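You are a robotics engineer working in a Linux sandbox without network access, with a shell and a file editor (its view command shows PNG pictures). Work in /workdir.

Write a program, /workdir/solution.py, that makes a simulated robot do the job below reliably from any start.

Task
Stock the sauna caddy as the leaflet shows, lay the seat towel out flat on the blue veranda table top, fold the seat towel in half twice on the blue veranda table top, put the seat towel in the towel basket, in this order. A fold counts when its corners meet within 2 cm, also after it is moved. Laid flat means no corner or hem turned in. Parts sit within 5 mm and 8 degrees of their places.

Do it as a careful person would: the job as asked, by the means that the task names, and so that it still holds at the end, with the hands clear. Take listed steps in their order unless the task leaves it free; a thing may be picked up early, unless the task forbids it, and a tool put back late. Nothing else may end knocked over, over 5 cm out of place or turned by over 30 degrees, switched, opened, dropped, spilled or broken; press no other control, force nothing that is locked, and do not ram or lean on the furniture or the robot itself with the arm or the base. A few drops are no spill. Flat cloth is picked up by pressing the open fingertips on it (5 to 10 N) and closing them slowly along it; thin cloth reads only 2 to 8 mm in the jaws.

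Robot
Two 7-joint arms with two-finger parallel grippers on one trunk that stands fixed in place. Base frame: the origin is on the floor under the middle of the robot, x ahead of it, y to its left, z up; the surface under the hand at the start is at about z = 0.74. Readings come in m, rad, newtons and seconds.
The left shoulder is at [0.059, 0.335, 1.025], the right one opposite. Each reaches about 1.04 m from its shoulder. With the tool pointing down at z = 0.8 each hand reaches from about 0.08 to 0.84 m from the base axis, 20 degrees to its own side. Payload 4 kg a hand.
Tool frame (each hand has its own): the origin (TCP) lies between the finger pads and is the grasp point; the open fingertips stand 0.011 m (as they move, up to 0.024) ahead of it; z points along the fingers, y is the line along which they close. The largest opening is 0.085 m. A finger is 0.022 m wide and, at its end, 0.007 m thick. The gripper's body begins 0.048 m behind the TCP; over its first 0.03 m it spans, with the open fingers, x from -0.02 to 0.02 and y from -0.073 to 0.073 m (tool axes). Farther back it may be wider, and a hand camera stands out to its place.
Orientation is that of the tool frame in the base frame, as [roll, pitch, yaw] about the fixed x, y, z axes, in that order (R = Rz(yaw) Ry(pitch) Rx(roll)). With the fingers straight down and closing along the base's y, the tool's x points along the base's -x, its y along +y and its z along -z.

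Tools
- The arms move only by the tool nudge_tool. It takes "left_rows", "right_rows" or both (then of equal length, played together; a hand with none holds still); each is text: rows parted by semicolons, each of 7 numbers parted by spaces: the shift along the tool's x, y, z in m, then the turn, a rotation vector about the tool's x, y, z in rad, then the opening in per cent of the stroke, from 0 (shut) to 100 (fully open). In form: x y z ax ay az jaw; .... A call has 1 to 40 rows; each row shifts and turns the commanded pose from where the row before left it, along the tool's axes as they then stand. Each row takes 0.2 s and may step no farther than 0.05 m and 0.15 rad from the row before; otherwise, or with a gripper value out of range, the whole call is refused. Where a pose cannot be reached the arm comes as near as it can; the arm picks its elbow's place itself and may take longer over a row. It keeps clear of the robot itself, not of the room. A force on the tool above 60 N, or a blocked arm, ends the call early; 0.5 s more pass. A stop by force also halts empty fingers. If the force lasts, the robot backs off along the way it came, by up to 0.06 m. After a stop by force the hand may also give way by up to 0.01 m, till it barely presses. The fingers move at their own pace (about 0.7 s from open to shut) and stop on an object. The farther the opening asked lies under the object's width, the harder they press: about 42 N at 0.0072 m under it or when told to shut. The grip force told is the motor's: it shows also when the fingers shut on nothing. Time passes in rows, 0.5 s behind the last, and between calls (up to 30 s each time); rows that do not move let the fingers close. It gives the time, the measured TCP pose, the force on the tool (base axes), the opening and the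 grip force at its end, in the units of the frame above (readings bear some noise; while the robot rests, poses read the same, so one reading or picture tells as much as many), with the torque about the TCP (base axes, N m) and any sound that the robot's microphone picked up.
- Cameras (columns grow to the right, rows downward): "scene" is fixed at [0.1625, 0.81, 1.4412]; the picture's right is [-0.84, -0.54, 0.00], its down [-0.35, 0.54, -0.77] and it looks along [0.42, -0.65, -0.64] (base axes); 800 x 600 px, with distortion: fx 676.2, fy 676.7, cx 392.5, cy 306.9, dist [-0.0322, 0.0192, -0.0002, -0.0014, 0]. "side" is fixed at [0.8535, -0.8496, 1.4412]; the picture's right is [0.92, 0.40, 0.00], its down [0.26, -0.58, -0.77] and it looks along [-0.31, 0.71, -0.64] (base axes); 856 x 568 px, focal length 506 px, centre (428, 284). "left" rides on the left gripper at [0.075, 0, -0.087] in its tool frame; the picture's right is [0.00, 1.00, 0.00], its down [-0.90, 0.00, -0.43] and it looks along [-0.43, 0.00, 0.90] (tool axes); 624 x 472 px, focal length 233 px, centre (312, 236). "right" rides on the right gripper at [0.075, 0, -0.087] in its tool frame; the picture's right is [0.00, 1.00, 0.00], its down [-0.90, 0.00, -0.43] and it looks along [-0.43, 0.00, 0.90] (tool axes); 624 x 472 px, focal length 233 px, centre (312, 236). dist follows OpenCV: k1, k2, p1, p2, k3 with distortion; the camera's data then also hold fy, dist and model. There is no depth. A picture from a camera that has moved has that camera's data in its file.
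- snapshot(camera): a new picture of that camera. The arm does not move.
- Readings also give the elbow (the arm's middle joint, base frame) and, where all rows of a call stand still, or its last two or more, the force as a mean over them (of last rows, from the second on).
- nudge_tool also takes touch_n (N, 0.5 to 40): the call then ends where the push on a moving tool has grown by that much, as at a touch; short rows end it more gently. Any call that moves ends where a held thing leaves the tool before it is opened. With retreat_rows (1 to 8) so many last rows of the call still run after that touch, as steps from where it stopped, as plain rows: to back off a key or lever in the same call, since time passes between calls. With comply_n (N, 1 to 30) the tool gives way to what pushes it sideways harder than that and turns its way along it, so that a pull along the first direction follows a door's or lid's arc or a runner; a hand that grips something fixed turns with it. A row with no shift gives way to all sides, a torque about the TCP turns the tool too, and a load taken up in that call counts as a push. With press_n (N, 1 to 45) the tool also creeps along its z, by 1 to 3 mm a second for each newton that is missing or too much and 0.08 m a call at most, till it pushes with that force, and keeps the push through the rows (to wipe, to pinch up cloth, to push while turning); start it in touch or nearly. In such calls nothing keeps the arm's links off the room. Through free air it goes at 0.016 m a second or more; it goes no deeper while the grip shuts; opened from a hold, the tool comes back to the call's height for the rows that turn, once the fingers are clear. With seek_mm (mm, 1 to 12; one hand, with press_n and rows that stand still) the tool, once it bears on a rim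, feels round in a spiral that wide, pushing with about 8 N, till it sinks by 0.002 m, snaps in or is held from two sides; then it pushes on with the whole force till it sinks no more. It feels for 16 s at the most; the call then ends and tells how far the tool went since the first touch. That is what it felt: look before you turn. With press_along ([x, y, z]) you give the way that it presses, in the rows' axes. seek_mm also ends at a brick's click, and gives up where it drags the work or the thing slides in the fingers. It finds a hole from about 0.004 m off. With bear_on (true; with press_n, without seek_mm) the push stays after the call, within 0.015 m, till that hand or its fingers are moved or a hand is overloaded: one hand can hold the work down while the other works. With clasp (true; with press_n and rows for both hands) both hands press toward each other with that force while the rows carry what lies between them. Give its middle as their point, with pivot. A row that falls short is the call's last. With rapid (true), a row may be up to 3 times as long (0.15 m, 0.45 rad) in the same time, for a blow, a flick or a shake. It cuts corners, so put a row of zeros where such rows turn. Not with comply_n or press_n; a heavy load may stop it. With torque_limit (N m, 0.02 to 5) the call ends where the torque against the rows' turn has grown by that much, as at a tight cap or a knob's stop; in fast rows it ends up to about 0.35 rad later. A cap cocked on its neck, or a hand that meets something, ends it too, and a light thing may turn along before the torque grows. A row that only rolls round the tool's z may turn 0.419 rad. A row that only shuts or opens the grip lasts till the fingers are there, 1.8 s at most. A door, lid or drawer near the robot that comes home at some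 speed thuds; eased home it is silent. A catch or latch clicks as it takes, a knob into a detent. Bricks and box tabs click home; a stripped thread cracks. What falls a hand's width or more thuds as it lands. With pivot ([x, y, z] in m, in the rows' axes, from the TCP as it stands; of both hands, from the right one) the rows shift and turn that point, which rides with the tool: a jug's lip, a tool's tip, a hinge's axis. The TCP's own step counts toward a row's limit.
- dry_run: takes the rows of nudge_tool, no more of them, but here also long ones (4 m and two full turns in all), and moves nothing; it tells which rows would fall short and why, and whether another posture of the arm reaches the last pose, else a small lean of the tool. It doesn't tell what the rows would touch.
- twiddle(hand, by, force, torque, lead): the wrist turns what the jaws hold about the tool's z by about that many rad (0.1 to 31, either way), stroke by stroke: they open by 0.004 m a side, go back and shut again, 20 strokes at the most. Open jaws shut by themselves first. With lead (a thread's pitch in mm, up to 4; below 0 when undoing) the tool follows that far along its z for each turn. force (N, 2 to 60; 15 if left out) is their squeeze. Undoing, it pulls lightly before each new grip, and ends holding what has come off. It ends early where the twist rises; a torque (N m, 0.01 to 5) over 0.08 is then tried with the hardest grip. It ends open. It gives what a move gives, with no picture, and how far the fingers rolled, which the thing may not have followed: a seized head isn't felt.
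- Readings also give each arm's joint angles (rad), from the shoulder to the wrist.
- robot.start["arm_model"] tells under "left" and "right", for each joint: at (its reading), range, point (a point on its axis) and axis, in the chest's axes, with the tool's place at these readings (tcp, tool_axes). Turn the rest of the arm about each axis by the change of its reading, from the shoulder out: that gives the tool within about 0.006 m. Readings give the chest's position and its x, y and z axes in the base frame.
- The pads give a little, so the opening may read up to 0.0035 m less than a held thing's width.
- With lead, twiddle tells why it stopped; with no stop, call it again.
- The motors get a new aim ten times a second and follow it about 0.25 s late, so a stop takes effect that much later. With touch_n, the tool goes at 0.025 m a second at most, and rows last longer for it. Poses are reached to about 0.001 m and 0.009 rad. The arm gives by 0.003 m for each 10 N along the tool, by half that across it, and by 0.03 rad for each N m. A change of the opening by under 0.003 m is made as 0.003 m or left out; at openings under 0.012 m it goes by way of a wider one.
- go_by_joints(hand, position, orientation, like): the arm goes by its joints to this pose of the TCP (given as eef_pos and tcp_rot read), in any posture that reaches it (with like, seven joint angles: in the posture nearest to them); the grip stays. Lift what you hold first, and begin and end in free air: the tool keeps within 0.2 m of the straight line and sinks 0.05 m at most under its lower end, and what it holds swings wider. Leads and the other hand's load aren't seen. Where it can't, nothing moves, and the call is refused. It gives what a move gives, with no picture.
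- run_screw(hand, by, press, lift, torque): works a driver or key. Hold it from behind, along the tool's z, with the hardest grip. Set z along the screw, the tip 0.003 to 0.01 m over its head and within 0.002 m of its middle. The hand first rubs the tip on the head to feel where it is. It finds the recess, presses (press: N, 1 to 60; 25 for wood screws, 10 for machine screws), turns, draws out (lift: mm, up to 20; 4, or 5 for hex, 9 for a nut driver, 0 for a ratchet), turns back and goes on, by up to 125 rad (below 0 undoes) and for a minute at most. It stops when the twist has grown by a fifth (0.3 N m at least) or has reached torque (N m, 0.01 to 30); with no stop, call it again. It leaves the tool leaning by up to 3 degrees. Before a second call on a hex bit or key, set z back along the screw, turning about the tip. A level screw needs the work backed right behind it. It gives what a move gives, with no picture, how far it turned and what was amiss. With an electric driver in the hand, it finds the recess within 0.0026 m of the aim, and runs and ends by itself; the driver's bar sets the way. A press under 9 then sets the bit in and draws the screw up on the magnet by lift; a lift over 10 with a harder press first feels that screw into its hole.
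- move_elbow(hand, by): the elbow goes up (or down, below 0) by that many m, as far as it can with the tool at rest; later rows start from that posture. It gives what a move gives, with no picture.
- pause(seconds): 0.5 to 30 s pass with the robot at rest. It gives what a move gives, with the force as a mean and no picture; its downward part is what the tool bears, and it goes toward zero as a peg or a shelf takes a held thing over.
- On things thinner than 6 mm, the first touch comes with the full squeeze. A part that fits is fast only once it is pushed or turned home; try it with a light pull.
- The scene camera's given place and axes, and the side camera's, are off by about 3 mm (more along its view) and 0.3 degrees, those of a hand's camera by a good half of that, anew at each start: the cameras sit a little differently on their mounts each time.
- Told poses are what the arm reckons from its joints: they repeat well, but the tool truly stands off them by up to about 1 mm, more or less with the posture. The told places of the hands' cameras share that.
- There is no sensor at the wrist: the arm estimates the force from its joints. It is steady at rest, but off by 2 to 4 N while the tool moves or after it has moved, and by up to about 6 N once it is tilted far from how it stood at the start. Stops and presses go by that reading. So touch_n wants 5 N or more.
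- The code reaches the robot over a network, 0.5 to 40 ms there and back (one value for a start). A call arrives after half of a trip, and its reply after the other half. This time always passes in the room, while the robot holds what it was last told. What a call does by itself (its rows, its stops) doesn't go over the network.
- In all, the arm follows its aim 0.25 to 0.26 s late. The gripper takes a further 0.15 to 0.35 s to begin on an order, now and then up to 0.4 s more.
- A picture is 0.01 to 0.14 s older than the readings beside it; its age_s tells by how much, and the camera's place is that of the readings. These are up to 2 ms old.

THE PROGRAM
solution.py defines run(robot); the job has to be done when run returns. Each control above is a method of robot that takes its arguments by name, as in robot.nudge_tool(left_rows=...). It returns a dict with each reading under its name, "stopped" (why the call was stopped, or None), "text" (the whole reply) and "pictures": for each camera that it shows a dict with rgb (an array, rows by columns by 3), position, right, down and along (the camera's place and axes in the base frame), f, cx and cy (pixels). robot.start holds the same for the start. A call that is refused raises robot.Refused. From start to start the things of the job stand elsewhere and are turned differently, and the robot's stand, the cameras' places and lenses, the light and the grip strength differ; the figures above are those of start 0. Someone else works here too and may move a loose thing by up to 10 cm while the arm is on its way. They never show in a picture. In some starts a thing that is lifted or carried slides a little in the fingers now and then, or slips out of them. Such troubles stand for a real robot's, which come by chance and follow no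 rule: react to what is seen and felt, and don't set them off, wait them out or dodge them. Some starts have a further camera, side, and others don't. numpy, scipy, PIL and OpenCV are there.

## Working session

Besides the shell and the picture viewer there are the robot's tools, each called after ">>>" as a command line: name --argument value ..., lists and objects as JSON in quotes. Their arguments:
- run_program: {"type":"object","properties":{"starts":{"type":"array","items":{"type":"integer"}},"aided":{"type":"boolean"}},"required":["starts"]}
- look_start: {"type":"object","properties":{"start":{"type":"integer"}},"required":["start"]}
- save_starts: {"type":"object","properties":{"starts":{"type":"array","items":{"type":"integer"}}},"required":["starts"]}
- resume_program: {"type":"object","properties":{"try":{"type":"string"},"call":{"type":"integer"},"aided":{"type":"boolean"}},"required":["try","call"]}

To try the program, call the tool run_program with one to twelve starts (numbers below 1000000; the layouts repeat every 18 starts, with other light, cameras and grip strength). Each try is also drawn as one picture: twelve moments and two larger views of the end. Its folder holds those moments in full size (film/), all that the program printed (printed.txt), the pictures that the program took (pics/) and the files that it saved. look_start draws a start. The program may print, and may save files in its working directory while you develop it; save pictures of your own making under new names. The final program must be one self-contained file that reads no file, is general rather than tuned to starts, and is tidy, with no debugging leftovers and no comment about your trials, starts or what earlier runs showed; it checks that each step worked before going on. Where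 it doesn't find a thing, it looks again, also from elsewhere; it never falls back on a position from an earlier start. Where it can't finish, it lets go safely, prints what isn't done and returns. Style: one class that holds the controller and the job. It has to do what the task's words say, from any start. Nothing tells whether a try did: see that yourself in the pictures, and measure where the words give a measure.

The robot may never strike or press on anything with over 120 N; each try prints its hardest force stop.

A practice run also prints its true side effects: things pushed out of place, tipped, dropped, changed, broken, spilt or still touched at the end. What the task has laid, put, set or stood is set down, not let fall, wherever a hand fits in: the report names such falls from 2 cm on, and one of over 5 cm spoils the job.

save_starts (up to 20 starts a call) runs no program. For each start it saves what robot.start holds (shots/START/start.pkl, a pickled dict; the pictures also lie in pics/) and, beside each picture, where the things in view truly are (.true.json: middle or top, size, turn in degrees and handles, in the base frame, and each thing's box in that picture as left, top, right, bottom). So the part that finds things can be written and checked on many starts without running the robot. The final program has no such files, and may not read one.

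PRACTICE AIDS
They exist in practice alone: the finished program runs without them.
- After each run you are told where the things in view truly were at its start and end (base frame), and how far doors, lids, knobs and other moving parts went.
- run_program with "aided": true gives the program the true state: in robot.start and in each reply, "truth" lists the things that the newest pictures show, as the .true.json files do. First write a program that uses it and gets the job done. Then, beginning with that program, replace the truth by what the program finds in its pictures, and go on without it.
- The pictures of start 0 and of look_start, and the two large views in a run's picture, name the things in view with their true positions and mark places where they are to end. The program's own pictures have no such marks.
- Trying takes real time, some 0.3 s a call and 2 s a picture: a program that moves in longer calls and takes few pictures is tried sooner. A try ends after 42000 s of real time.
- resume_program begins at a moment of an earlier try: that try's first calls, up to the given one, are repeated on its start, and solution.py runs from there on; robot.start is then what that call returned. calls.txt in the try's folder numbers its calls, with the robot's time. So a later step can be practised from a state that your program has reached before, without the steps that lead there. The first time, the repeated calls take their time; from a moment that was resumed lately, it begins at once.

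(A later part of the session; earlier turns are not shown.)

```bash
cd /workdir && sed -n 520,900p dev/core.py
```

```text
    probes = spaced(line, 0.002)[:int(length / 0.002) + 1, None] + np.array(depths)[:, None] * leftward(line[-1] - line[0])
    return sample(cloth.red, ((probes - cloth.origin) / CELL)[..., ::-1]).max(1) > 0.5


def leg(cloth, point, reach):
    """The way from a point of the outline to the one that lies a reach farther along it (or back, below 0)."""
    onward = np.roll(cloth.outline, -np.linalg.norm(cloth.outline - point, axis=1).argmin(), 0)[::int(np.sign(reach))]
    return onward[np.argmax(np.linalg.norm(onward - point, axis=1) > abs(reach))] - point


def bluntness(cloth, point, reaches):
    """How far the outline is from a square corner with straight legs at a point (rad)."""
    ahead, behind = (np.array([bearing(leg(cloth, point, way * reach)) for reach in reaches]) for way in (1, -1))
    return np.abs(wrap(behind[:, None] - ahead - np.pi / 2)).max()


def find_hems(cloth):
    """Stretches of the outline that look like hems; the stripes run along the short hems and across the long ones."""
    corners = vertices(cloth.outline, 0.003)
    blunt = np.array([min(bluntness(cloth, corner, (0.025, 0.06)), 1.0) for corner in corners])
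    hems = []
    for first in range(len(corners)):
        for count in range(2, min(len(corners), 10) + 1):
            chosen = (first + np.arange(count)) % len(corners)
            line = corners[chosen]
            chord = np.linalg.norm(line[-1] - line[0])
            if not 0.235 < chord < TOWEL[0] + 0.025 or np.any(unit(np.diff(line, axis=0)) @ unit(line[-1] - line[0]) < 0.7):
                continue
            flaws = 0.15 * blunt[chosen[[0, -1]]].sum() + 2 * np.abs((line - line[0]) @ leftward(line[-1] - line[0])).max()
            lined = red_along(cloth, line, np.arange(0.001, 0.022, 0.002)).mean()
            crossings = 0.002 * np.diff(np.flatnonzero(np.diff(np.int8(red_along(cloth, line, (0.012, 0.014)))) > 0))
            if lined > 0.8 and chord < TOWEL[1] + 0.025:
                hems.append(Hem(line, TOWEL[0], chord / TOWEL[1] - flaws - (1 - lined)))
            elif chord > 0.8 * TOWEL[0] and np.sum(np.abs(crossings - STRIPE_PITCH) < 0.007) >= 4:
                hems.append(Hem(line, TOWEL[1], chord / TOWEL[0] - flaws))
    return hems


def find_corners(cloth):
    """Places where the outline shows one of the towel's own corners, and the way from each into the cloth."""
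    found = []
    for point in vertices(cloth.outline, 0.003):
        ahead, behind = leg(cloth, point, 0.035), leg(cloth, point, -0.035)
        lined = [red_along(cloth, point + np.array(line), np.arange(0.001, 0.022, 0.002)).mean()
                 for line in ((0.15 * ahead, ahead), (behind, 0.15 * behind))]
        if bluntness(cloth, point, (0.018, 0.035)) < 0.45 and max(lined) > 0.85 and min(lined) < 0.7:
            found.append((point, unit(unit(ahead) + unit(behind))))
    return found


def find_tip(cloth, direction):
    """The outline's farthest point in a direction, and the way from there into the cloth."""
    tip = cloth.outline[np.argmax(cloth.outline @ direction)]
    ahead, behind = bearing(leg(cloth, tip, 0.035)), bearing(leg(cloth, tip, -0.035))
    return tip, heading(ahead + (behind - ahead) % (2 * np.pi) / 2)


def fit_sheet(cloth):
    """The four corners of straight sides laid along the outline, and how far the outline strays from them."""
    points = spaced(cloth.outline, 0.003)
    corners = cv2.boxPoints(cv2.minAreaRect(np.float32(points))).astype(float)
    for _ in range(3):
        normals = leftward(np.roll(corners, -1, 0) - corners)
        nearest = np.abs(np.sum((points[:, None] - corners) * normals, axis=-1)).argmin(1)
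        if np.bincount(nearest, minlength=4).min() < 5:
            break
        lines = np.array([cv2.fitLine(np.float32(1000 * points[nearest == side]), cv2.DIST_L1, 0, 0.01, 0.01)[:, 0]
                          for side in range(4)])
        normals = leftward(lines[:, :2])
        levels = np.sum(normals * lines[:, 2:], axis=1) / 1000
        corners = np.array([np.linalg.lstsq(normals[[side - 1, side]], levels[[side - 1, side]], rcond=None)[0]
                            for side in range(4)])
    strays = np.linalg.norm(spaced(corners, 0.002)[:, None] - points, axis=-1)
    return corners, max(strays.min(0).max(), strays.min(1).max())


def edges(corners, way):
    """A sheet's rear and front edge along a way, each from its right end to its left one."""
    pairs = np.split(corners[np.argsort(corners @ way)], 2)
    return np.array([pair[np.argsort(pair @ leftward(way))] for pair in pairs])


def inset(edge, distance):
    """The point of an edge at a distance from its start, or from its end if the distance is below 0."""
    return edge[int(distance < 0)] + distance * unit(edge[1] - edge[0])


def squared(corners, side, size):
    """A folded sheet's corners as its open side (0 right, 1 left) tells them; the creases stand too high to be measured."""
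    near, far = edges(corners, heading(0.0))[:, side]
    return placed(np.r_[(near + far) / 2, bearing(far - near)], (SQUARE + (0.0, 0.5 - side)) * size)


def hold_between(left, right):
    """The hold whose fingertips are at two points, given as x, y and height over the table."""
    return Hold(*(left + right) / 2, np.pi / 2 + wrap(bearing(left - right) - np.pi / 2), np.linalg.norm(left - right))


def forward(hold):
    return heading(hold.angle - np.pi / 2)


def wrist(pose):
    return pose[:3] - 0.31 * tool_axes(pose)[:, 2]


def forearm(hand, pose):
    """Points along a forearm whose elbow is up."""
    arm = wrist(pose) - SHOULDER[hand]
    span = np.linalg.norm(arm)
    along = min((span ** 2 + UPPER_ARM ** 2 - FOREARM ** 2) / (2 * span), UPPER_ARM)
    elbow = along * unit(arm) + np.sqrt(UPPER_ARM ** 2 - along ** 2) * unit(np.cross(arm, np.cross(UP, arm)))
    return SHOULDER[hand] + np.linspace(elbow, arm, 20)


def shifted(hold, step, rise=0.0):
    return hold._replace(x=hold.x + step[0], y=hold.y + step[1], lift=hold.lift + rise)


class SaunaJob:
    """The controller of both arms and the job that they do."""

    def __init__(self, robot):
        self.robot = robot
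        self.state = robot.start
        self.mount = {hand: np.zeros(6) for hand in SIDE}
        self.goal = {hand: Pose(0, 0, 0, 0.0) for hand in SIDE}
        for hand in SIDE:
            self.resync(hand)
        self.caddy = None
        self.leaflet = None
        self.basket = None
        self.front = None
        self.site = None
        self.hold = None
        self.lip = LIP
        self.twist = {}
        self.last_lay = None
        self.stalled = 0
        self.balked = []
        self.loose = {}
        self.stocked = []
        self.done = 0

    # ---- arms ----

    def tool(self, hand):
        """The measured place and axes of a tool."""
        return (np.array(self.state[hand + "_eef_pos"]),
                Rotation.from_euler("xyz", self.state[hand + "_tcp_rot"]).as_matrix())

    def width(self, hand):
        return self.state[hand + "_gripper_width"]

    def resync(self, hand):
        """Take the measured pose as the hand's goal."""
        place, axes = self.tool(hand)
        yaw, pitch, roll = Rotation.from_matrix(axes * [-1, 1, -1]).as_euler("ZYX")
        old = self.goal[hand]
        self.goal[hand] = Pose(*place, old.yaw + wrap(yaw - old.yaw), -pitch, roll, old.gap)

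    def move(self, paths, pace=0.045, rest=0, stroking=False, **options):
        """Lead each hand of `paths` through its list of poses. Returns whether they arrived.

        Hands that are stroking go on when the robot stops them because cloth has slid off their fingers."""
        at = {hand: self.tool(hand) for hand in paths}
        rows = [{hand: Pose(*at[hand][0], *self.goal[hand][3:]) for hand in paths}]
        for leg in zip(*paths.values()):
            begin, change = rows[-1], {hand: np.subtract(end, rows[-1][hand]) for hand, end in zip(paths, leg)}
            count = int(np.ceil(max(max(np.linalg.norm(way[:3]) / pace, np.linalg.norm(way[3:6]) / 0.12, 1) for way in change.values())))
            rows += [{hand: Pose(*(begin[hand] + share * change[hand]))._replace(gap=end.gap) for hand, end in zip(paths, leg)}
                     for share in np.arange(1, count + 1) / count]
        self.goal.update(rows[-1])
        rows = rows[1:] + rows[-1:] * rest
        while rows:
            texts = {hand + "_rows": row_text(at[hand], [row[hand] for row in rows[:40]]) for hand in paths}
            self.state = self.robot.nudge_tool(**texts, **options)
            slid = stroking and re.search(r"row (\d+).*left the tool", self.state["stopped"] or "")
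            if slid:
                at, rows = {hand: self.tool(hand) for hand in paths}, rows[max(int(slid[1]) - 1, 1):]
            elif self.state["stopped"] or any(np.linalg.norm(self.tool(hand)[0] - pose[:3]) > 0.015 for hand, pose in rows[:40][-1].items()):
                break
            else:
                at, rows = {hand: (pose[:3], tool_axes(pose)) for hand, pose in rows[:40][-1].items()}, rows[40:]
        arrived = not (rows and self.state["stopped"])
        for hand in paths:
            (place, axes), goal = self.tool(hand), self.goal[hand]
            miss = np.linalg.norm(place - goal[:3])
            if self.state["stopped"] or miss > 0.01 or Rotation.from_matrix(axes.T @ tool_axes(goal)).magnitude() > 0.025:
                self.resync(hand)
            arrived = arrived and miss < 0.015
        return arrived

    def go(self, hand, *poses, **options):
        return self.move({hand: poses}, **options)

    def rise(self, hand, z):
        if self.goal[hand].z < z:
            self.go(hand, self.goal[hand]._replace(z=z))

    def set_gap(self, hand, gap, rest=1):
        """Move only the fingers."""
        self.goal[hand] = self.goal[hand]._replace(gap=gap)
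        row = f"0 0 0 0 0 0 {100 * np.clip(gap / STROKE, 0, 1):.1f}"
        self.state = self.robot.nudge_tool(**{hand + "_rows": "; ".join([row] * (1 + rest))})

    def wrist_yaw(self, hand, place, yaw):
        """The turn equal to yaw that the wrist can reach at a place, and how far it is from the wrist's ends."""
        azimuth = bearing(np.subtract(place[:2], SHOULDER[hand][:2]))
        wound = (SIDE[hand] * (yaw - azimuth) + 0.3) % (2 * np.pi) - 0.3
        return azimuth + SIDE[hand] * wound, min(wound - 0.12, 5.45 - wound)

    def spare_reach(self, hand, pose):
        """How far a pose lies inside what the arm's length and the wrist's bend allow."""
        arm = wrist(pose) - SHOULDER[hand]
        span = np.linalg.norm(arm)
        slant = np.arccos(np.clip((span ** 2 + FOREARM ** 2 - UPPER_ARM ** 2) / (2 * span * FOREARM), -1, 1))
        return min(0.728 - span, span - 0.245, 0.2 * (1.95 + slant - np.arccos(arm @ tool_axes(pose)[:, 2] / span)))

    def park_pose(self, hand):
        return Pose(0.4, 0.3 * SIDE[hand], 1.12, 0.2 * SIDE[hand], gap=self.goal[hand].gap)

    def home(self, hand):
        """Go to the parking place in the usual posture."""
        pose = self.park_pose(hand)
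        self.rise(hand, 1.05)
        try:
            self.state = self.robot.go_by_joints(hand=hand, position=list(pose[:3]), like=POSTURE,
                                                 orientation=Rotation.from_matrix(tool_axes(pose)).as_euler("xyz").tolist())
        except self.robot.Refused:
            self.go(hand, pose)
        else:
            self.goal[hand] = pose
            self.resync(hand)

    # ---- pictures ----

    def look(self, hand):
        """A picture from a hand's camera, with its gradients and a mask of what the fingers leave free."""
        picture = self.robot.snapshot(camera=hand)["pictures"][hand]
        return self.make_view(hand, picture, self.tool(hand), self.width(hand))

    def make_view(self, hand, picture, tool, gap):
        rgb = np.asarray(picture["rgb"], np.float32) / 255
        told = np.array(picture["position"]), np.array([picture[key] for key in ("right", "down", "along")])
        view = remounted(dict(hand=hand, rgb=rgb, told=told, f=picture["f"], tool=tool,
                              centre=np.array([picture["cx"], picture["cy"]]) - 0.5), self.mount[hand])
        soft = view["soft"] = cv2.GaussianBlur(np.sqrt(rgb), (0, 0), 0.7)
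        view["gx"], view["gy"] = (cv2.Sobel(soft, cv2.CV_32F, *order) / 8 for order in ((1, 0), (0, 1)))
        logs = np.log(soft ** 2 + 0.02)
        view["tint"] = np.dstack([logs[..., 0] - logs[..., 1], logs[..., 2] - logs[..., 1], logs.max(-1)])
        free = np.ones(rgb.shape[:2], np.float32)
        for box in hand_boxes(gap)[:6]:
            corners = project(view, tool[0] + box_points([box], 1.0) @ tool[1].T)
            cv2.fillConvexPoly(free, cv2.convexHull(corners.astype(np.int32)), 0)
        view["free"] = cv2.erode(free, np.ones((9, 9), np.uint8), borderType=cv2.BORDER_CONSTANT, borderValue=0)
        return view

    # ---- the caddy ----

    def spot_caddy(self, view):
        """The caddy's frame by a match of its light top and dark holes, and how good the match is."""
        cell = 0.004
        grid = plane_grid(view["origin"][:2] - 0.6, view["origin"][:2] + 0.6, cell)
        pixels = project(view, raised(grid, CADDY_TOP))
        red = np.sqrt(cv2.GaussianBlur(view["rgb"][..., 0], (0, 0), 1.0))
        free = sample(view["free"], pixels)
        image = free * sample(red, pixels) + (1 - free) * 0.6
        patch = plane_grid((-0.184, -0.184), (0.186, 0.186), cell)
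        best = (-1.0, None)
        for yaw in np.arange(0, 2 * np.pi, np.pi / 36):
            local = patch @ spin(yaw)
            outside = (np.abs(local) - np.array(CADDY_SIZE) / 2).max(-1)
            wood = outside < 0
            for part in PARTS:
                wood &= np.linalg.norm(local - part.hole, axis=-1) > radius(part) + HOLE_PLAY
            counted = (outside < 0.012).astype(np.float32)
            stencil = counted * (wood - wood.sum() / counted.sum()).astype(np.float32)
            total, squares = (cv2.filter2D(values, -1, counted) for values in (image, image ** 2))
            spread = np.sqrt(np.maximum(squares - total ** 2 / counted.sum(), 0) + 0.002 * counted.sum())
            match = cv2.filter2D(image, -1, stencil) / (spread * np.linalg.norm(stencil))
            peak = np.unravel_index(np.argmax(match), match.shape)
            if match[peak] > best[0]:
                best = match[peak], np.r_[grid[peak], yaw]
        return best[1], best[0]

    def caddy_hits(self, view, frame, reach):
        """Where the caddy's edges show near their expected pixels: indices, pixels and normals."""
        points, tangents = caddy_edges()
        pixels, normals = image_normals(view, raised(placed(frame, points), CADDY_TOP), raised(tangents @ spin(frame[2]).T, 0))
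        offsets = np.arange(-reach - 1, reach + 1.01, 0.5)
        lines = pixels[:, None] + offsets[:, None] * normals[:, None]
        profile = sample(cv2.GaussianBlur(view["rgb"][..., 0], (0, 0), 0.6), lines)
        fall = profile[:, :-2] - profile[:, 2:]
        peak = 1 + np.argmax(fall[:, 1:-1], axis=1)
        before, at, after = (fall[np.arange(len(fall)), peak + k] for k in (-1, 0, 1))
        offset = offsets[peak + 1] + 0.25 * np.clip((after - before) / np.maximum(2 * at - before - after, 1e-6), -1, 1)
        clear = sample(view["free"], lines).min(1) > 0.5
        found = np.flatnonzero(clear & (at > 0.02) & (at >= before) & (at >= after))
        return found, (pixels + offset[:, None] * normals)[found], normals[found], clear.sum()

    def fit_caddy(self, views, frame, reaches=(5, 2.5, 1.5), calibrate=False):
        """Fit the caddy's frame to its edges, and the camera's mount too if asked. Returns frame and support."""
        hand, points = views[0]["hand"], caddy_edges()[0]
        values = np.r_[frame, 0.0, self.mount[hand]]
        free = 10 if calibrate else 4
        doubt = np.r_[0.02, 0.02, 0.2, 0.3, 0.002, 0.002, 0.004, [0.004] * 3]
        expected = np.r_[frame, np.zeros(7)]

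        def misses(trial, hits, softness):
            trial = np.r_[trial, values[free:]]
            rims = raised(placed(trial, points), CADDY_TOP)
            gaps = np.concatenate([((project(remounted(view, trial[4:]), rims[found]) - pixels) * normals).sum(1) + trial[3]
                                   for view, (found, pixels, normals, _) in zip(views, hits)])
            return np.r_[gaps / (1 + (gaps / softness) ** 2) ** 0.35, 0.6 * ((trial - expected) / doubt)[:free]]

        for reach in reaches:
            hits = [self.caddy_hits(remounted(view, values[4:]), values, reach) for view in views]
            fit = least_squares(misses, values[:free], args=(hits, reach / 4), x_scale=doubt[:free], max_nfev=15)
            values[:free] = fit.x
        support = np.sum(np.abs(misses(fit.x, hits, np.inf)[:-free]) < 0.7) / max(sum(hit[3] for hit in hits), 60)
        if calibrate and support > 0.5 and np.all(np.abs(values[4:]) < 4 * doubt[4:]):
            self.mount[hand] = values[4:]
        return values[:3], support

    def find_caddy(self, view):
        """The caddy's frame in a picture, tried both ways round, and its support."""
        frame = self.spot_caddy(view)[0]
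        flipped = np.r_[placed(frame, (0, 0.009)), frame[2] + np.pi]
        guesses = [frame, flipped] + ([] if self.caddy is None else [self.caddy])
        return max((self.fit_caddy([view], guess) for guess in guesses), key=lambda fit: fit[1])

    def calibrate(self, views):
        """See the caddy from three more sides, to learn its place and how the left camera truly sits."""
        views = list(views)
        base = self.wrist_yaw("left", self.caddy, bearing(self.caddy[:2] - SHOULDER["left"][:2]) + 0.25)[0]
        for turn, z in ((0.0, 0.97), (1.5, 0.92), (3.0, 0.95)):
            self.go("left", Pose(*self.caddy[:2], z, base + turn), rest=2)
            views.append(self.look("left"))
        frame, support = self.fit_caddy(views, self.caddy, (8, 4, 2, 1.5), calibrate=True)
        self.note("calibrated", frame, support, self.mount["left"] * 1000)
        if self.mount["left"].any():
            self.caddy = frame

    # ---- picking and placing ----

    def obstacles(self, spared):
        """All but one part, as upright posts: rows of x, y, radius, top."""
        posts = [(*place, radius(part), TABLE + height(part)) for part, place in self.loose.items() if part != spared]
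        posts += [(*placed(self.caddy, part.hole), radius(part), CADDY_FLOOR + height(part))
                  for part in self.stocked if part != spared]
        posts += [(*place, 0.003, CADDY_TOP) for place in spaced(placed(self.caddy, SQUARE * CADDY_SIZE), 0.01)]
        if self.leaflet is not None:
            face = plane_grid((0.0, -0.21), (0.181, 0.211), 0.015).reshape(-1, 2)
            posts += list(np.c_[placed(self.leaflet, face), np.full(len(face), 0.01), TABLE + 0.015 + 1.45 * face[:, 0]])
        if self.basket is not None:
            posts += [(*place, 0.005, TABLE + BASKET[2]) for place in spaced(placed(self.basket, SQUARE * BASKET[:2]), 0.01)]
        return np.array(posts).reshape(-1, 4)

    def clearance(self, pose, cloud, posts):
        """The least distance between a hand's points at a pose and the posts."""
        points = pose[:3] + cloud @ tool_axes(pose).T
        beside = np.linalg.norm(points[:, None, :2] - posts[:, :2], axis=-1) - posts[:, 2]
        return np.maximum(beside, points[:, None, 2] - posts[:, 3]).min(initial=1.0)

    def roomiest(self, part, poses):
        """Of some poses of the left hand on a part, the one with the most room and the least lean; None if none is in reach."""
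        boxes, posts = hand_boxes(poses[0].gap), self.obstacles(part)
        cloud = np.vstack([box_points(boxes[:6], 0.012), box_points(boxes[6:], 0.025)])
        posts = posts[np.linalg.norm(posts[:, :2] - poses[0][:2], axis=1) < 0.25]
        best = (-np.inf, None)
        for pose in poses:
            yaw, slack = self.wrist_yaw("left", pose, pose.yaw)
            if slack > 0 and min(self.spare_reach("left", pose._replace(z=pose.z + lift)) for lift in (0.0, CARRY)) > 0:
                merit = (min(self.clearance(pose, cloud, posts), 0.018) - 0.012 * np.hypot(pose.pitch, pose.roll)
                         - 0.0008 * abs(yaw - self.goal["left"].yaw) - 0.0004 * abs(yaw - 1.5))
                if merit > best[0]:
                    best = merit, pose._replace(yaw=yaw)
        return best[1]

    def plan_grip(self, part, foot, pitches, play):
```

```bash
cd /workdir && sed -n 900,1330p dev/core.py
```

```text
    def plan_grip(self, part, foot, pitches, play):
        """The pose in which the left hand best holds a part that stands at a place."""
        levels = foot[2] + part.tips + 0.011 * np.abs(np.sin(pitches)) + tip_reach(2 * radius(part)) * np.cos(pitches)
        return self.roomiest(part, [Pose(*foot[:2], level, yaw, pitch, 0.0, 2 * (radius(part) + play))
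                                    for level, pitch in zip(levels, pitches) for yaw in np.arange(0, 2 * np.pi, np.pi / 24)])

    def survey(self, turn):
        """Pictures of the table's left half; each turn takes them from other places."""
        views = []
        dx, dy = 0.05 * min(turn, 1) * heading(2.4 * turn)
        self.home("left")
        for x, y, pitch in ((0.38, 0.42, 0.2), (0.35, 0.26, 0.1), (0.38, 0.06, 0.2), (0.57, 0.1, 0.0), (0.58, 0.42, 0.0)):
            place = np.array([x + dx, y + dy])
            self.go("left", Pose(*place, 1.07, max(bearing(place - SHOULDER["left"][:2]) + 0.25, 0.0), pitch), rest=1)
            views.append(self.look("left"))
        return views

    def occupied(self, points):
        """Which table points the caddy and the leaflet take up."""
        taken = (np.abs(within(self.caddy, points)) < np.add(CADDY_SIZE, 0.03) / 2).all(-1)
        if self.leaflet is not None:
            local = within(self.leaflet, points)
            taken |= (local[..., 0] > -0.01) & (np.abs(local[..., 1]) < LEAFLET[1] / 2)
        return taken

    def find_parts(self, views):
        """Note where the parts stand that are not yet in the caddy."""
        grid = plane_grid((0.18, -0.25), (0.9, 0.76), 0.002)
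        taken = self.occupied(grid)
        guesses = []
        for part in PARTS:
            if part not in self.stocked:
                rings = ring_match(views, part, grid, 0.002) * ~taken
                best = peaks(rings, 60, 5)
                feet = raised(grid[best], TABLE)
                for foot in feet[np.argsort(-rings[best] * (0.15 + colour_match(views, part, feet)))[:5]]:
                    foot, support = locate_part(views, part, foot, 0.005)
                    guesses.append((support ** 2 * colour_match(views, part, foot[None])[0], support, part, foot[:2]))
        self.loose = {}
        for merit, support, part, place in sorted(guesses, key=lambda guess: -guess[0]):
            apart = all(np.linalg.norm(place - other) > 0.03 for other in self.loose.values())
            if part not in self.loose and apart and support > 0.3 and merit > 0.06:
                self.loose[part] = place
                self.note("found", part.name, place, round(support, 2), round(merit, 3))

    def take_stock(self, turn):
        """Find the caddy, the leaflet and the loose parts, and stand a fallen part up. Returns whether stocking can go on."""
        views = self.survey(turn)
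        leaflet, contrast = find_leaflet(views)
        if contrast > 0.3:
            self.leaflet = leaflet
        caddy, support = max((self.find_caddy(view) for view in (views[0], views[-1])), key=lambda fit: fit[1])
        self.note("leaflet", leaflet, round(contrast, 2), "caddy", caddy, round(support, 2))
        if support < 0.45:
            return False
        self.caddy = caddy
        if not self.mount["left"].any():
            self.calibrate([views[0], views[-1]])
            views = [remounted(view, self.mount["left"]) for view in views]
        self.find_parts(views)
        return not any(self.stand_up(part, views) for part in PARTS[len(self.stocked):] if part not in self.loose)

    def holds(self, part):
        return abs(self.width("left") - 2 * radius(part) + 0.001) < 0.0035

    def hover(self, grip):
        pose, now = grip._replace(z=TALLEST + 0.045 + 0.04 * abs(grip.pitch)), self.goal["left"]
        self.go("left", now._replace(z=max(now.z, pose.z)), pose, rest=1)

    def take(self, part, grip):
        """Come down on a part, grip it and lift it. Returns the pose of the grip, or None if the hand is empty."""
        self.go("left", grip._replace(z=self.goal["left"].z - 0.015))
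        if self.go("left", grip, touch_n=8):
            self.set_gap("left", 2 * radius(part) - 0.006)
            self.note("shut", self.width("left"), self.state["left_finger_force"])
            grip = self.goal["left"]
            if self.holds(part) and self.go("left", grip._replace(z=grip.z + CARRY)) and self.holds(part):
                return grip
        self.set_down(part, grip)
        return None

    def set_down(self, part, pose):
        """Carry a part, if it is still held, over a pose and lower it till it touches; then let go. Returns whether it was held."""
        now = self.goal["left"]
        path = [pose._replace(z=pose.z + lift, gap=now.gap) for lift in (CARRY, 0.035, -0.006)]
        if self.holds(part) and self.go("left", now._replace(z=max(now.z, path[0].z)), *path[:2], rest=1):
            self.go("left", path[2], touch_n=6)
        held = self.holds(part)
        self.let_go(part)
        return held

    def stand_up(self, part, views):
        """Look for a part that has fallen over, lay it in the open, and tip it upright there. Returns whether it was found."""
        grid = plane_grid((0.2, -0.45), (0.9, 0.76), 0.008)
        bare = bareness(views, raised(grid, TABLE + radius(part)))
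        broad = cv2.morphologyEx(np.uint8(bare < 0.35), cv2.MORPH_OPEN, cv2.getStructuringElement(cv2.MORPH_ELLIPSE, (17, 17))) > 0
        apart = cdist(grid.reshape(-1, 2), self.obstacles(part)[:, :2]).min(1).reshape(bare.shape) > 0.015
        on_table = (bare < 0.25) & ~broad & ~self.occupied(grid)
        on_caddy = np.all(np.abs(within(self.caddy, grid)) < np.divide(CADDY_SIZE, 2), axis=-1)
        for places, floor in ((on_table, TABLE), (on_caddy, CADDY_TOP - 0.002)):
            merit, middle, angle = find_lying(views, part, raised(grid[places & apart], floor + radius(part)))
            self.note("lying", part.name, merit, middle, angle)
            if merit > 0.06:
                break
        else:
            return False
        merit, middle, angle = locate_lying(views + 3 * [self.look_down("left", middle[:2], middle[2] + 0.11)], part, middle, angle, 0.004)
        self.note("lying close", merit, middle, angle)
        anchor = middle[:2] + (part.tips - height(part) / 2) * heading(angle)
        free = 0.008 * cv2.distanceTransform(np.uint8(bareness(views, raised(grid, TABLE)) > 0.4), cv2.DIST_L2, 3)
        spot = grid[peaks(np.minimum(free, 0.1) - 0.1 * np.linalg.norm(grid - (0.48, 0.25), axis=-1), 1, 1)][0]
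        sideways = bearing(spot - SHOULDER["left"][:2]) + np.outer((1, -1), np.linspace(1.1, 2.0, 5)).ravel()
        first = self.roomiest(part, [astride(part, anchor + along * heading(angle), middle[2] - TABLE, angle + turn, *lean)
                                     for along, turn, *lean in product((0, -0.018, 0.015), (0, np.pi), (0, 0.35, -0.35), (0, 0.2, -0.2))])
        second, upright = (self.roomiest(part, [astride(part, spot, level, yaw, pitch) for yaw in sideways])
                           for level, pitch in ((radius(part), -np.pi / 4), (part.tips, np.pi / 4)))
        self.note("righting", spot, first, second, upright)
        if first and second and upright:
            turn = second.yaw - angle
            laid = Pose(*placed(np.r_[spot, turn], first[:2] - anchor), first.z + TABLE - floor,
                        self.wrist_yaw("left", spot, first.yaw + turn)[0], *first[4:])
            for grip, pose in ((first, laid), (second, upright)):
                self.hover(grip)
                if not (self.take(part, grip) and self.set_down(part, pose)):
                    break
        return True

    def pick(self, part):
        """Take up a standing part. Returns the pose of the grip, or None if the hand is empty."""
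        foot = raised(self.loose[part], TABLE)
        grip = self.plan_grip(part, foot, (0.0, 0.2, -0.2, 0.35, -0.35), 0.008)
        if grip is None:
            return None
        self.hover(grip)
        seen, support = locate_part([self.look("left")], part, foot, 0.012)
        self.note("hover", part.name, np.round(grip, 3), np.round((seen - foot) * 1000, 1), round(support, 2))
        return self.take(part, grip._replace(x=seen[0], y=seen[1])) if support > 0.3 else None

    def check_caddy(self):
        """Look whether the caddy still stands where it stood, and follow it if it has moved a little."""
        frame, support = self.fit_caddy([self.look("left")], self.caddy, (4, 2, 1.5))
        self.note("caddy", np.round((frame - self.caddy) * 1000, 1), round(support, 2))
        if support > 0.4:
            self.caddy = frame
        return support > 0.25 and np.linalg.norm(frame[:2] - self.caddy[:2]) < 0.0015

    def seat(self, part, pose):
        """Lower the held part into its hole, feeling round it if the part meets the rim."""
        hole = placed(self.caddy, part.hole)
        for offset in ((0, 0), (0.002, 0), (-0.002, 0), (0, 0.002), (0, -0.002), (0.004, 0), (-0.004, 0)):
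            x, y = placed(np.r_[hole, pose.yaw], offset)
            aim = pose._replace(x=x, y=y)
            self.go("left", self.goal["left"]._replace(z=pose.z + 0.024), aim._replace(z=pose.z + 0.024), rest=1)
            self.go("left", aim._replace(z=pose.z - 0.004), touch_n=6)
            self.note("down", offset, np.round((self.tool("left")[0] - aim[:3]) * 1000, 1))
            if self.tool("left")[0][2] < pose.z + 0.011:
                return True
        return False

    def let_go(self, part):
        self.set_gap("left", 2 * radius(part) + 0.008)
        self.rise("left", TALLEST + 0.045 + 0.04 * abs(self.goal["left"].pitch))

    def stock(self, part):
        """Move a part from the table to its hole. Returns whether it sits there."""
        grip = self.pick(part)
        if grip is None:
            return False
        hole = raised(placed(self.caddy, part.hole), CADDY_FLOOR)
        pose = self.plan_grip(part, hole, (grip.pitch,), 0.004)
        if pose is not None:
            pose = pose._replace(gap=grip.gap)
            if self.go("left", pose._replace(z=grip.z + CARRY), rest=1) and self.holds(part) and self.check_caddy():
                x, y = placed(self.caddy, part.hole)
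                self.go("left", pose._replace(x=x, y=y, z=pose.z + 0.035), rest=1)
                if self.holds(part) and self.check_caddy() and self.seat(part, pose):
                    self.let_go(part)
                    hole[:2] = placed(self.caddy, part.hole)
                    seen, support = locate_part([self.look("left")], part, hole, 0.006)
                    self.note("after", np.round((seen - hole) * 1000, 1), round(support, 2))
                    return support > 0.25
        self.set_down(part, grip)
        return False

    def stock_caddy(self):
        """Put the parts in their holes in the leaflet's order, looking anew after each setback."""
        for turn in range(10):
            if self.take_stock(turn):
                for part in PARTS[len(self.stocked):]:
                    if part not in self.loose or not self.stock(part):
                        self.note("SETBACK", part.name)
                        break
                    del self.loose[part]
                    self.stocked.append(part)
                else:
                    return True
        return False

    # ---- seeing the towel ----

    def room(self, points):
        """How far table points lie from the front edge, the basket, the caddy and the leaflet."""
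        def from_box(frame, size):
            return np.linalg.norm(np.maximum(np.abs(within(frame, points)) - np.array(size[:2]) / 2, 0), axis=-1)

        stand = np.r_[placed(self.leaflet, (0.2, 0.0)), self.leaflet[2]]
        return np.stack([points[..., 0] - self.front, from_box(self.basket, BASKET), from_box(self.caddy, CADDY_SIZE),
                         from_box(stand, (0.4, LEAFLET[1]))], -1)

    def look_down(self, hand, place, z):
        """A picture of the table round a place, at which the fingers point from a height."""
        away = unit(place - SHOULDER[hand][:2])
        yaw = SIDE[hand] * max(0.0, SIDE[hand] * bearing(away) + 0.25)
        for back in np.arange(0, 0.3, 0.01):
            pose = self.leaning(hand, place - back * away, z - TABLE, yaw, STROKE)
            if (z - TABLE) * np.linalg.norm(tool_axes(pose)[:2, 2]) < back + 0.005:
                break
        self.go(hand, pose, rest=2)
        return self.look(hand)

    def find_site(self):
        """Find the basket and the table's edge, and choose where the towel is to lie. Returns whether that worked."""
        for turn in range(4):
            shift = 0.05 * min(turn, 1) * heading(2.4 * turn)
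            views = [self.look_down("right", shift + place, 1.12) for place in ((0.36, -0.2), (0.55, -0.3))]
            front, (basket, contrast) = table_front(views[0]), find_basket(views)
            self.note("front", front, "basket", basket, round(contrast, 2))
            if front is not None and contrast > 0.4:
                self.front, self.basket = front, basket
                sites = plane_grid((0.35, -0.25), (0.65, 0.25), 0.005).reshape(-1, 2)
                spare = self.room(sites[:, None] + spaced(SQUARE * TOWEL[::-1], 0.02)).min(1) - (0.055, 0.08, 0.09, 0.06)
                crowding = np.sum(np.minimum(spare, 0) ** 2, axis=1) + 0.02 * np.sum((sites - (0.48, 0.0)) ** 2, axis=1)
                self.site = sites[np.argmin(crowding)]
                self.note("site", self.site, spare[np.argmin(crowding)])
                self.park("right")
                return True
        return False

    def map_towel(self, view):
        grid = plane_grid((self.front, self.basket[1] - 0.2), (self.front + TABLE_DEPTH - 0.05, self.caddy[1] + 0.1), CELL)
        room = self.room(grid)
        blueness = sample(view["tint"], project(view, raised(grid, TABLE)))[..., 1]
        wood = cv2.dilate(np.uint8(blueness < np.percentile(blueness, 80) - 0.55), np.ones((5, 5))) > 0
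        return map_cloth(view, grid, np.all(room >= (0.005, 0.0, 0.008, 0.008), axis=-1) & ~(wood & (room[..., 1] < 0.05)))

    def see_towel(self, place, z=1.13, hand="left"):
        """Look at the towel, from higher up or farther aside until all of it shows."""
        cloth = None
        for turn in range(4):
            cloth = self.map_towel(self.look_down(hand, place + (0.01, 0.0), min(z + 0.04 * turn, 1.2)))
            if cloth is None:
                place = self.site + 0.12 * heading(2.4 * turn)
            elif cloth.cut:
                place = (cloth.outline.min(0) + cloth.outline.max(0)) / 2
            else:
                break
        self.tell("round")
        return cloth

    def follow_basket(self):
        """Look where the basket stands now."""
        basket, contrast = find_basket([self.look_down("right", self.basket[:2], 1.08)], *(self.basket + np.outer((-1, 1), (0.13, 0.13, 0.6))))
        self.note("basket now", np.round(1000 * (basket - self.basket)), round(contrast, 2))
        if contrast > 0.4:
            self.basket = basket

    # ---- handling the towel ----

    def leaning(self, hand, place, lift, yaw, gap, tilt=(0.0, 0.0), other=None):
        """The most upright reachable pose with the fingertips over a place, clear of the other arm if its pose is given.

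        Near the table both fingertips stay equally high, but for a tilt that is asked."""
        azimuth = bearing(np.subtract(place, SHOULDER[hand][:2]))
        yaw = azimuth + SIDE[hand] * np.clip(SIDE[hand] * (yaw - azimuth), 0.13, 5.95)
        away = heading(azimuth - yaw) * np.sign(np.linalg.norm(place - 0.32 * np.array(tilt) - SHOULDER[hand][:2]) - 0.35)
        ways = [unit(away * (1, 0)), away] if lift < 0.03 and (gap > 0.037 or place[0] < self.front + 0.03) else [away]
        for way, lean in ((way, lean) for way in ways for lean in np.arange(0, 0.6 if way[1] == 0 else 1.2, 0.02)):
            slope = np.sin(lean) * way + tilt @ spin(yaw)
            ahead, aside = unit(slope) * min(np.linalg.norm(slope), 0.94)
            pose = Pose(0, 0, 0, yaw, np.arcsin(ahead / np.sqrt(1 - aside ** 2)), np.arcsin(aside), gap)
            axes = tool_axes(pose)
            tips = raised(place, TABLE + lift + np.abs(axes[2, :2]) @ (0.011, gap / 2 + 0.005))
            pose = Pose(*(tips - tip_reach(gap) * axes[:, 2]), *pose[3:])
            clear = other is None or cdist([wrist(pose)], forearm(OTHER[hand], other)).min() > 0.115
            if clear and self.spare_reach(hand, pose) > 0.012:
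                break
        return pose

    def nearest_yaw(self, hand, place, way):
        """The yaw nearest to the hand's own in which its fingers close along a way."""
        yaws = [self.wrist_yaw(hand, place, bearing(way) + turn) for turn in (np.pi / 2, -np.pi / 2)]
        return sorted(yaws, key=lambda choice: abs(choice[0] - self.goal[hand].yaw) + 10 * (choice[1] < 0))[0][0]

    def fits(self, hand, pose):
        """Whether a hand reaches a pose and has room there."""
        posts = self.obstacles(None)
        posts = posts[np.linalg.norm(posts[:, :2] - pose[:2], axis=1) < 0.2]
        return self.spare_reach(hand, pose) > 0.01 and self.clearance(pose, box_points(hand_boxes(pose.gap), 0.02), posts) > 0.004

    def apart(self, *poses):
        """The least distance between the hands in two poses."""
        one, other = (pose[:3] + box_points(hand_boxes(pose.gap), 0.025) @ tool_axes(pose).T for pose in poses)
        return cdist(one, other).min()

    def park(self, *hands):
        """Take empty hands up and out of the way."""
        paths = {}
        for hand in hands:
            now = self.goal[hand]
            paths[hand] = [now if now.z > 0.88 else self.leaning(hand, now[:2], 0.13, now.yaw, now.gap),
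                           self.park_pose(hand)._replace(gap=STROKE)]
        arrived = self.move(paths)
        for hand in hands:
            if not arrived or np.abs(np.subtract(self.state[hand + "_joint angles"], POSTURE)[[0, 2, 4]]).max() > 0.9:
                self.note("HOME", hand, self.state[hand + "_joint angles"])
                self.home(hand)

    def make_way_for(self, hand):
        """Swing the other arm out, so that a hand can work all over the table."""
        self.park(*SIDE)
        self.go(OTHER[hand], Pose(0.3, -0.6 * SIDE[hand], 1.12, -1.1 * SIDE[hand]))

    def hands_at(self, hold, gap):
        """Both hands' poses in a hold. Close together they lean apart, and the nearer one gives way to the other."""
        line = heading(hold.angle)
        places = {hand: hold[:2] + SIDE[hand] * hold.span / 2 * line for hand in SIDE}
        far, near = sorted(SIDE, key=lambda hand: -places[hand][0])
        splay, tilt, inward = 2.5 * (0.17 - hold.span), hold.tilt * forward(hold), SIDE[near] * line
        spots = {hand: (places[hand], hold.lift + SIDE[hand] * hold.cant / 2, hold.angle + self.twist[hand], gap) for hand in SIDE}
        poses = {far: self.leaning(far, *spots[far], tilt + max(splay, hold.splay) * inward)}
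        splay = max(2 * splay - tool_axes(poses[far])[:2, 2] @ inward, hold.splay)
        poses[near] = self.leaning(near, *spots[near], tilt - splay * inward, poses[far])
        return {hand: poses[hand] for hand in SIDE}

    def carry(self, *holds, gap=0.0, pace=0.04, **options):
        """Lead both hands together through some holds. Returns whether they arrived."""
        steps = []
        for hold in holds:
            change = np.subtract(hold, self.hold)
            count = int(np.ceil(max((np.linalg.norm(change[:3]) + abs(change[4]) / 2) / pace, abs(change[3]) / 0.1, 1)))
            steps += [self.hands_at(Hold(*(self.hold + change * (k + 1) / count)), gap) for k in range(count)]
            self.hold = hold
        return self.move({hand: [step[hand] for step in steps] for hand in SIDE}, **options)

    def fingertips(self, hand):
        """Where a hand's shut fingertips are, as x, y and height over the table."""
        place, axes = self.tool(hand)
        return place + tip_reach(0) * axes[:, 2] - TABLE * UP

    def measure_hold(self):
        """Take the hold from where the shut fingertips are."""
        self.hold = hold_between(*map(self.fingertips, SIDE))

    def grips(self, *hands):
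        return all(self.goal[hand].gap == 0 and 0.0007 < self.width(hand) < 0.014 for hand in hands)

    def pinch(self, poses, drift=(0.0, 0.0), most=STROKE):
        """Close the fingertips slowly along the cloth and ease it off the table. Returns whether all hands have cloth.

        With a drift, the hands move that way as they close, so that the fingers on that side stand still."""
        closing = {}
        for hand, pose in poses.items():
            self.go(hand, pose._replace(z=pose.z - 0.006), touch_n=6)
            self.note("touch", hand, np.round(pose, 3), round(self.tool(hand)[0][2] - pose.z, 4))
            gaps = np.linspace(pose.gap, 0.0, 1 + round(pose.gap / 0.0056))
            late = np.r_[gaps[0], gaps[:-1]]  # the fingers follow a row behind the arm
            sag = np.abs(tool_axes(pose)[2, 1:]) @ [late / 2, [tip_reach(gap) for gap in late]]
            levels = self.tool(hand)[0][2] - 0.0035 + 0.8 * (sag - sag[0])
            places = pose[:2] + np.outer(pose.gap - late, drift) / 2 + np.outer(np.arange(len(gaps)) % 2, 0.001 * heading(pose.yaw))
            closing[hand] = [Pose(*place, z, *pose[3:6], gap) for place, z, gap in zip(places, levels, gaps)]
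        self.move(closing, rest=3, stroking=True)
        self.note("shut", [(self.width(hand), self.state[hand + "_ft_force"]) for hand in poses])
        if max(map(self.width, poses)) > most:
            self.peek(*poses)
            return False
        self.move({hand: [path[-1]._replace(z=path[-1].z + rise) for rise in np.geomspace(0.0015, 0.02, 9)]
                   for hand, path in closing.items()}, rest=1)
        self.note("eased", [self.width(hand) for hand in poses])
        self.peek(*poses)
        return self.grips(*poses)

    def drop(self, *hands):
        """Open the fingers where they are and leave."""
        self.move({hand: [self.goal[hand]._replace(z=self.goal[hand].z + 0.001, gap=0.03)] for hand in hands}, rest=3)
        self.park(*hands)

    def pinch_tip(self, hand, tip, inward):
        """Pinch the cloth just inside a tip of its outline, and deeper in if that fails."""
        for depth in (0.02, 0.035, 0.06):
            place = tip + depth * inward
            pose = self.leaning(hand, place, 0.0, self.nearest_yaw(hand, place, inward), 0.04)
            if self.fits(hand, pose) and pose.x > self.front + 0.015 and self.apart(pose, self.goal[OTHER[hand]]) > 0.03:
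                above = self.leaning(hand, place, 0.14, pose.yaw, pose.gap)
                if self.go(hand, above, pose._replace(z=pose.z + 0.04)) and self.pinch({hand: pose}):
                    return True
                self.set_gap(hand, 0.04, rest=2)
                self.go(hand, above)
        return False

    def choose_twist(self, holds, gap):
        """Turn each hand's camera inward or outward, so that both have room in some holds. Returns whether they do."""
        options = {hand: [] for hand in SIDE}
        for halves in range(-1, 4):
            self.twist = {hand: SIDE[hand] * np.pi * halves for hand in SIDE}
            for hand in SIDE:
                poses = [self.hands_at(hold, gap)[hand] for hold in holds]
                strain = max(abs(pose.yaw - hold.angle - self.twist[hand]) for pose, hold in zip(poses, holds))
                if strain < 0.5 and all(self.fits(hand, pose) for pose in poses):
                    options[hand].append((self.twist[hand], 0.05 * strain + 0.0005 * halves, poses))
        best = -np.inf
        for (left, left_cost, left_poses), (right, right_cost, right_poses) in product(*options.values()):
            apart = min(0.05, *map(self.apart, left_poses, right_poses))
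            if apart > 0.02 and apart - left_cost - right_cost > best:
                best, self.twist = apart - left_cost - right_cost, {"left": left, "right": right}
        return best > -np.inf

    def plan_lay(self, grip, gap, end, way, length, sweep):
        """The holds that lift cloth till a length hangs free, draw it down along a way to an end and sweep on from there.

        Away from the robot it is drawn up over the table's edge, which combs its free hem out.
        Returns None where the hands have no room."""
        if way[0] > 0.5:
            high = Hold(max(self.front - 0.04, CROSSBAR + 0.016), end.y, length + 0.05, end.angle, grip.span)
            down = [high._replace(lift=length - 0.065), high._replace(x=self.front + 0.02, lift=length - 0.06),
                    high._replace(x=self.front + 0.45 * length, lift=0.72 * length)]
        else:
            high = Hold(*(end[:2] - (length + 0.035) * way), length + 0.05, end.angle, grip.span)
            down = [high._replace(lift=length + 0.012), shifted(high, 0.05 * way)._replace(lift=length - 0.012)]
        plan = Lay(grip, [Hold(*(2 * np.array(grip[:2]) + high[:2]) / 3, high.lift, grip.angle, grip.span), high],
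                   down + [shifted(end, -0.02 * way, 0.022), end], [shifted(end, ahead * way)._replace(lift=lift) for ahead, lift in sweep])
        if grip.x - grip.span / 2 * abs(np.cos(grip.angle)) > self.front + 0.012 and self.choose_twist([grip, *plan.up, *plan.down, *plan.off], gap):
```

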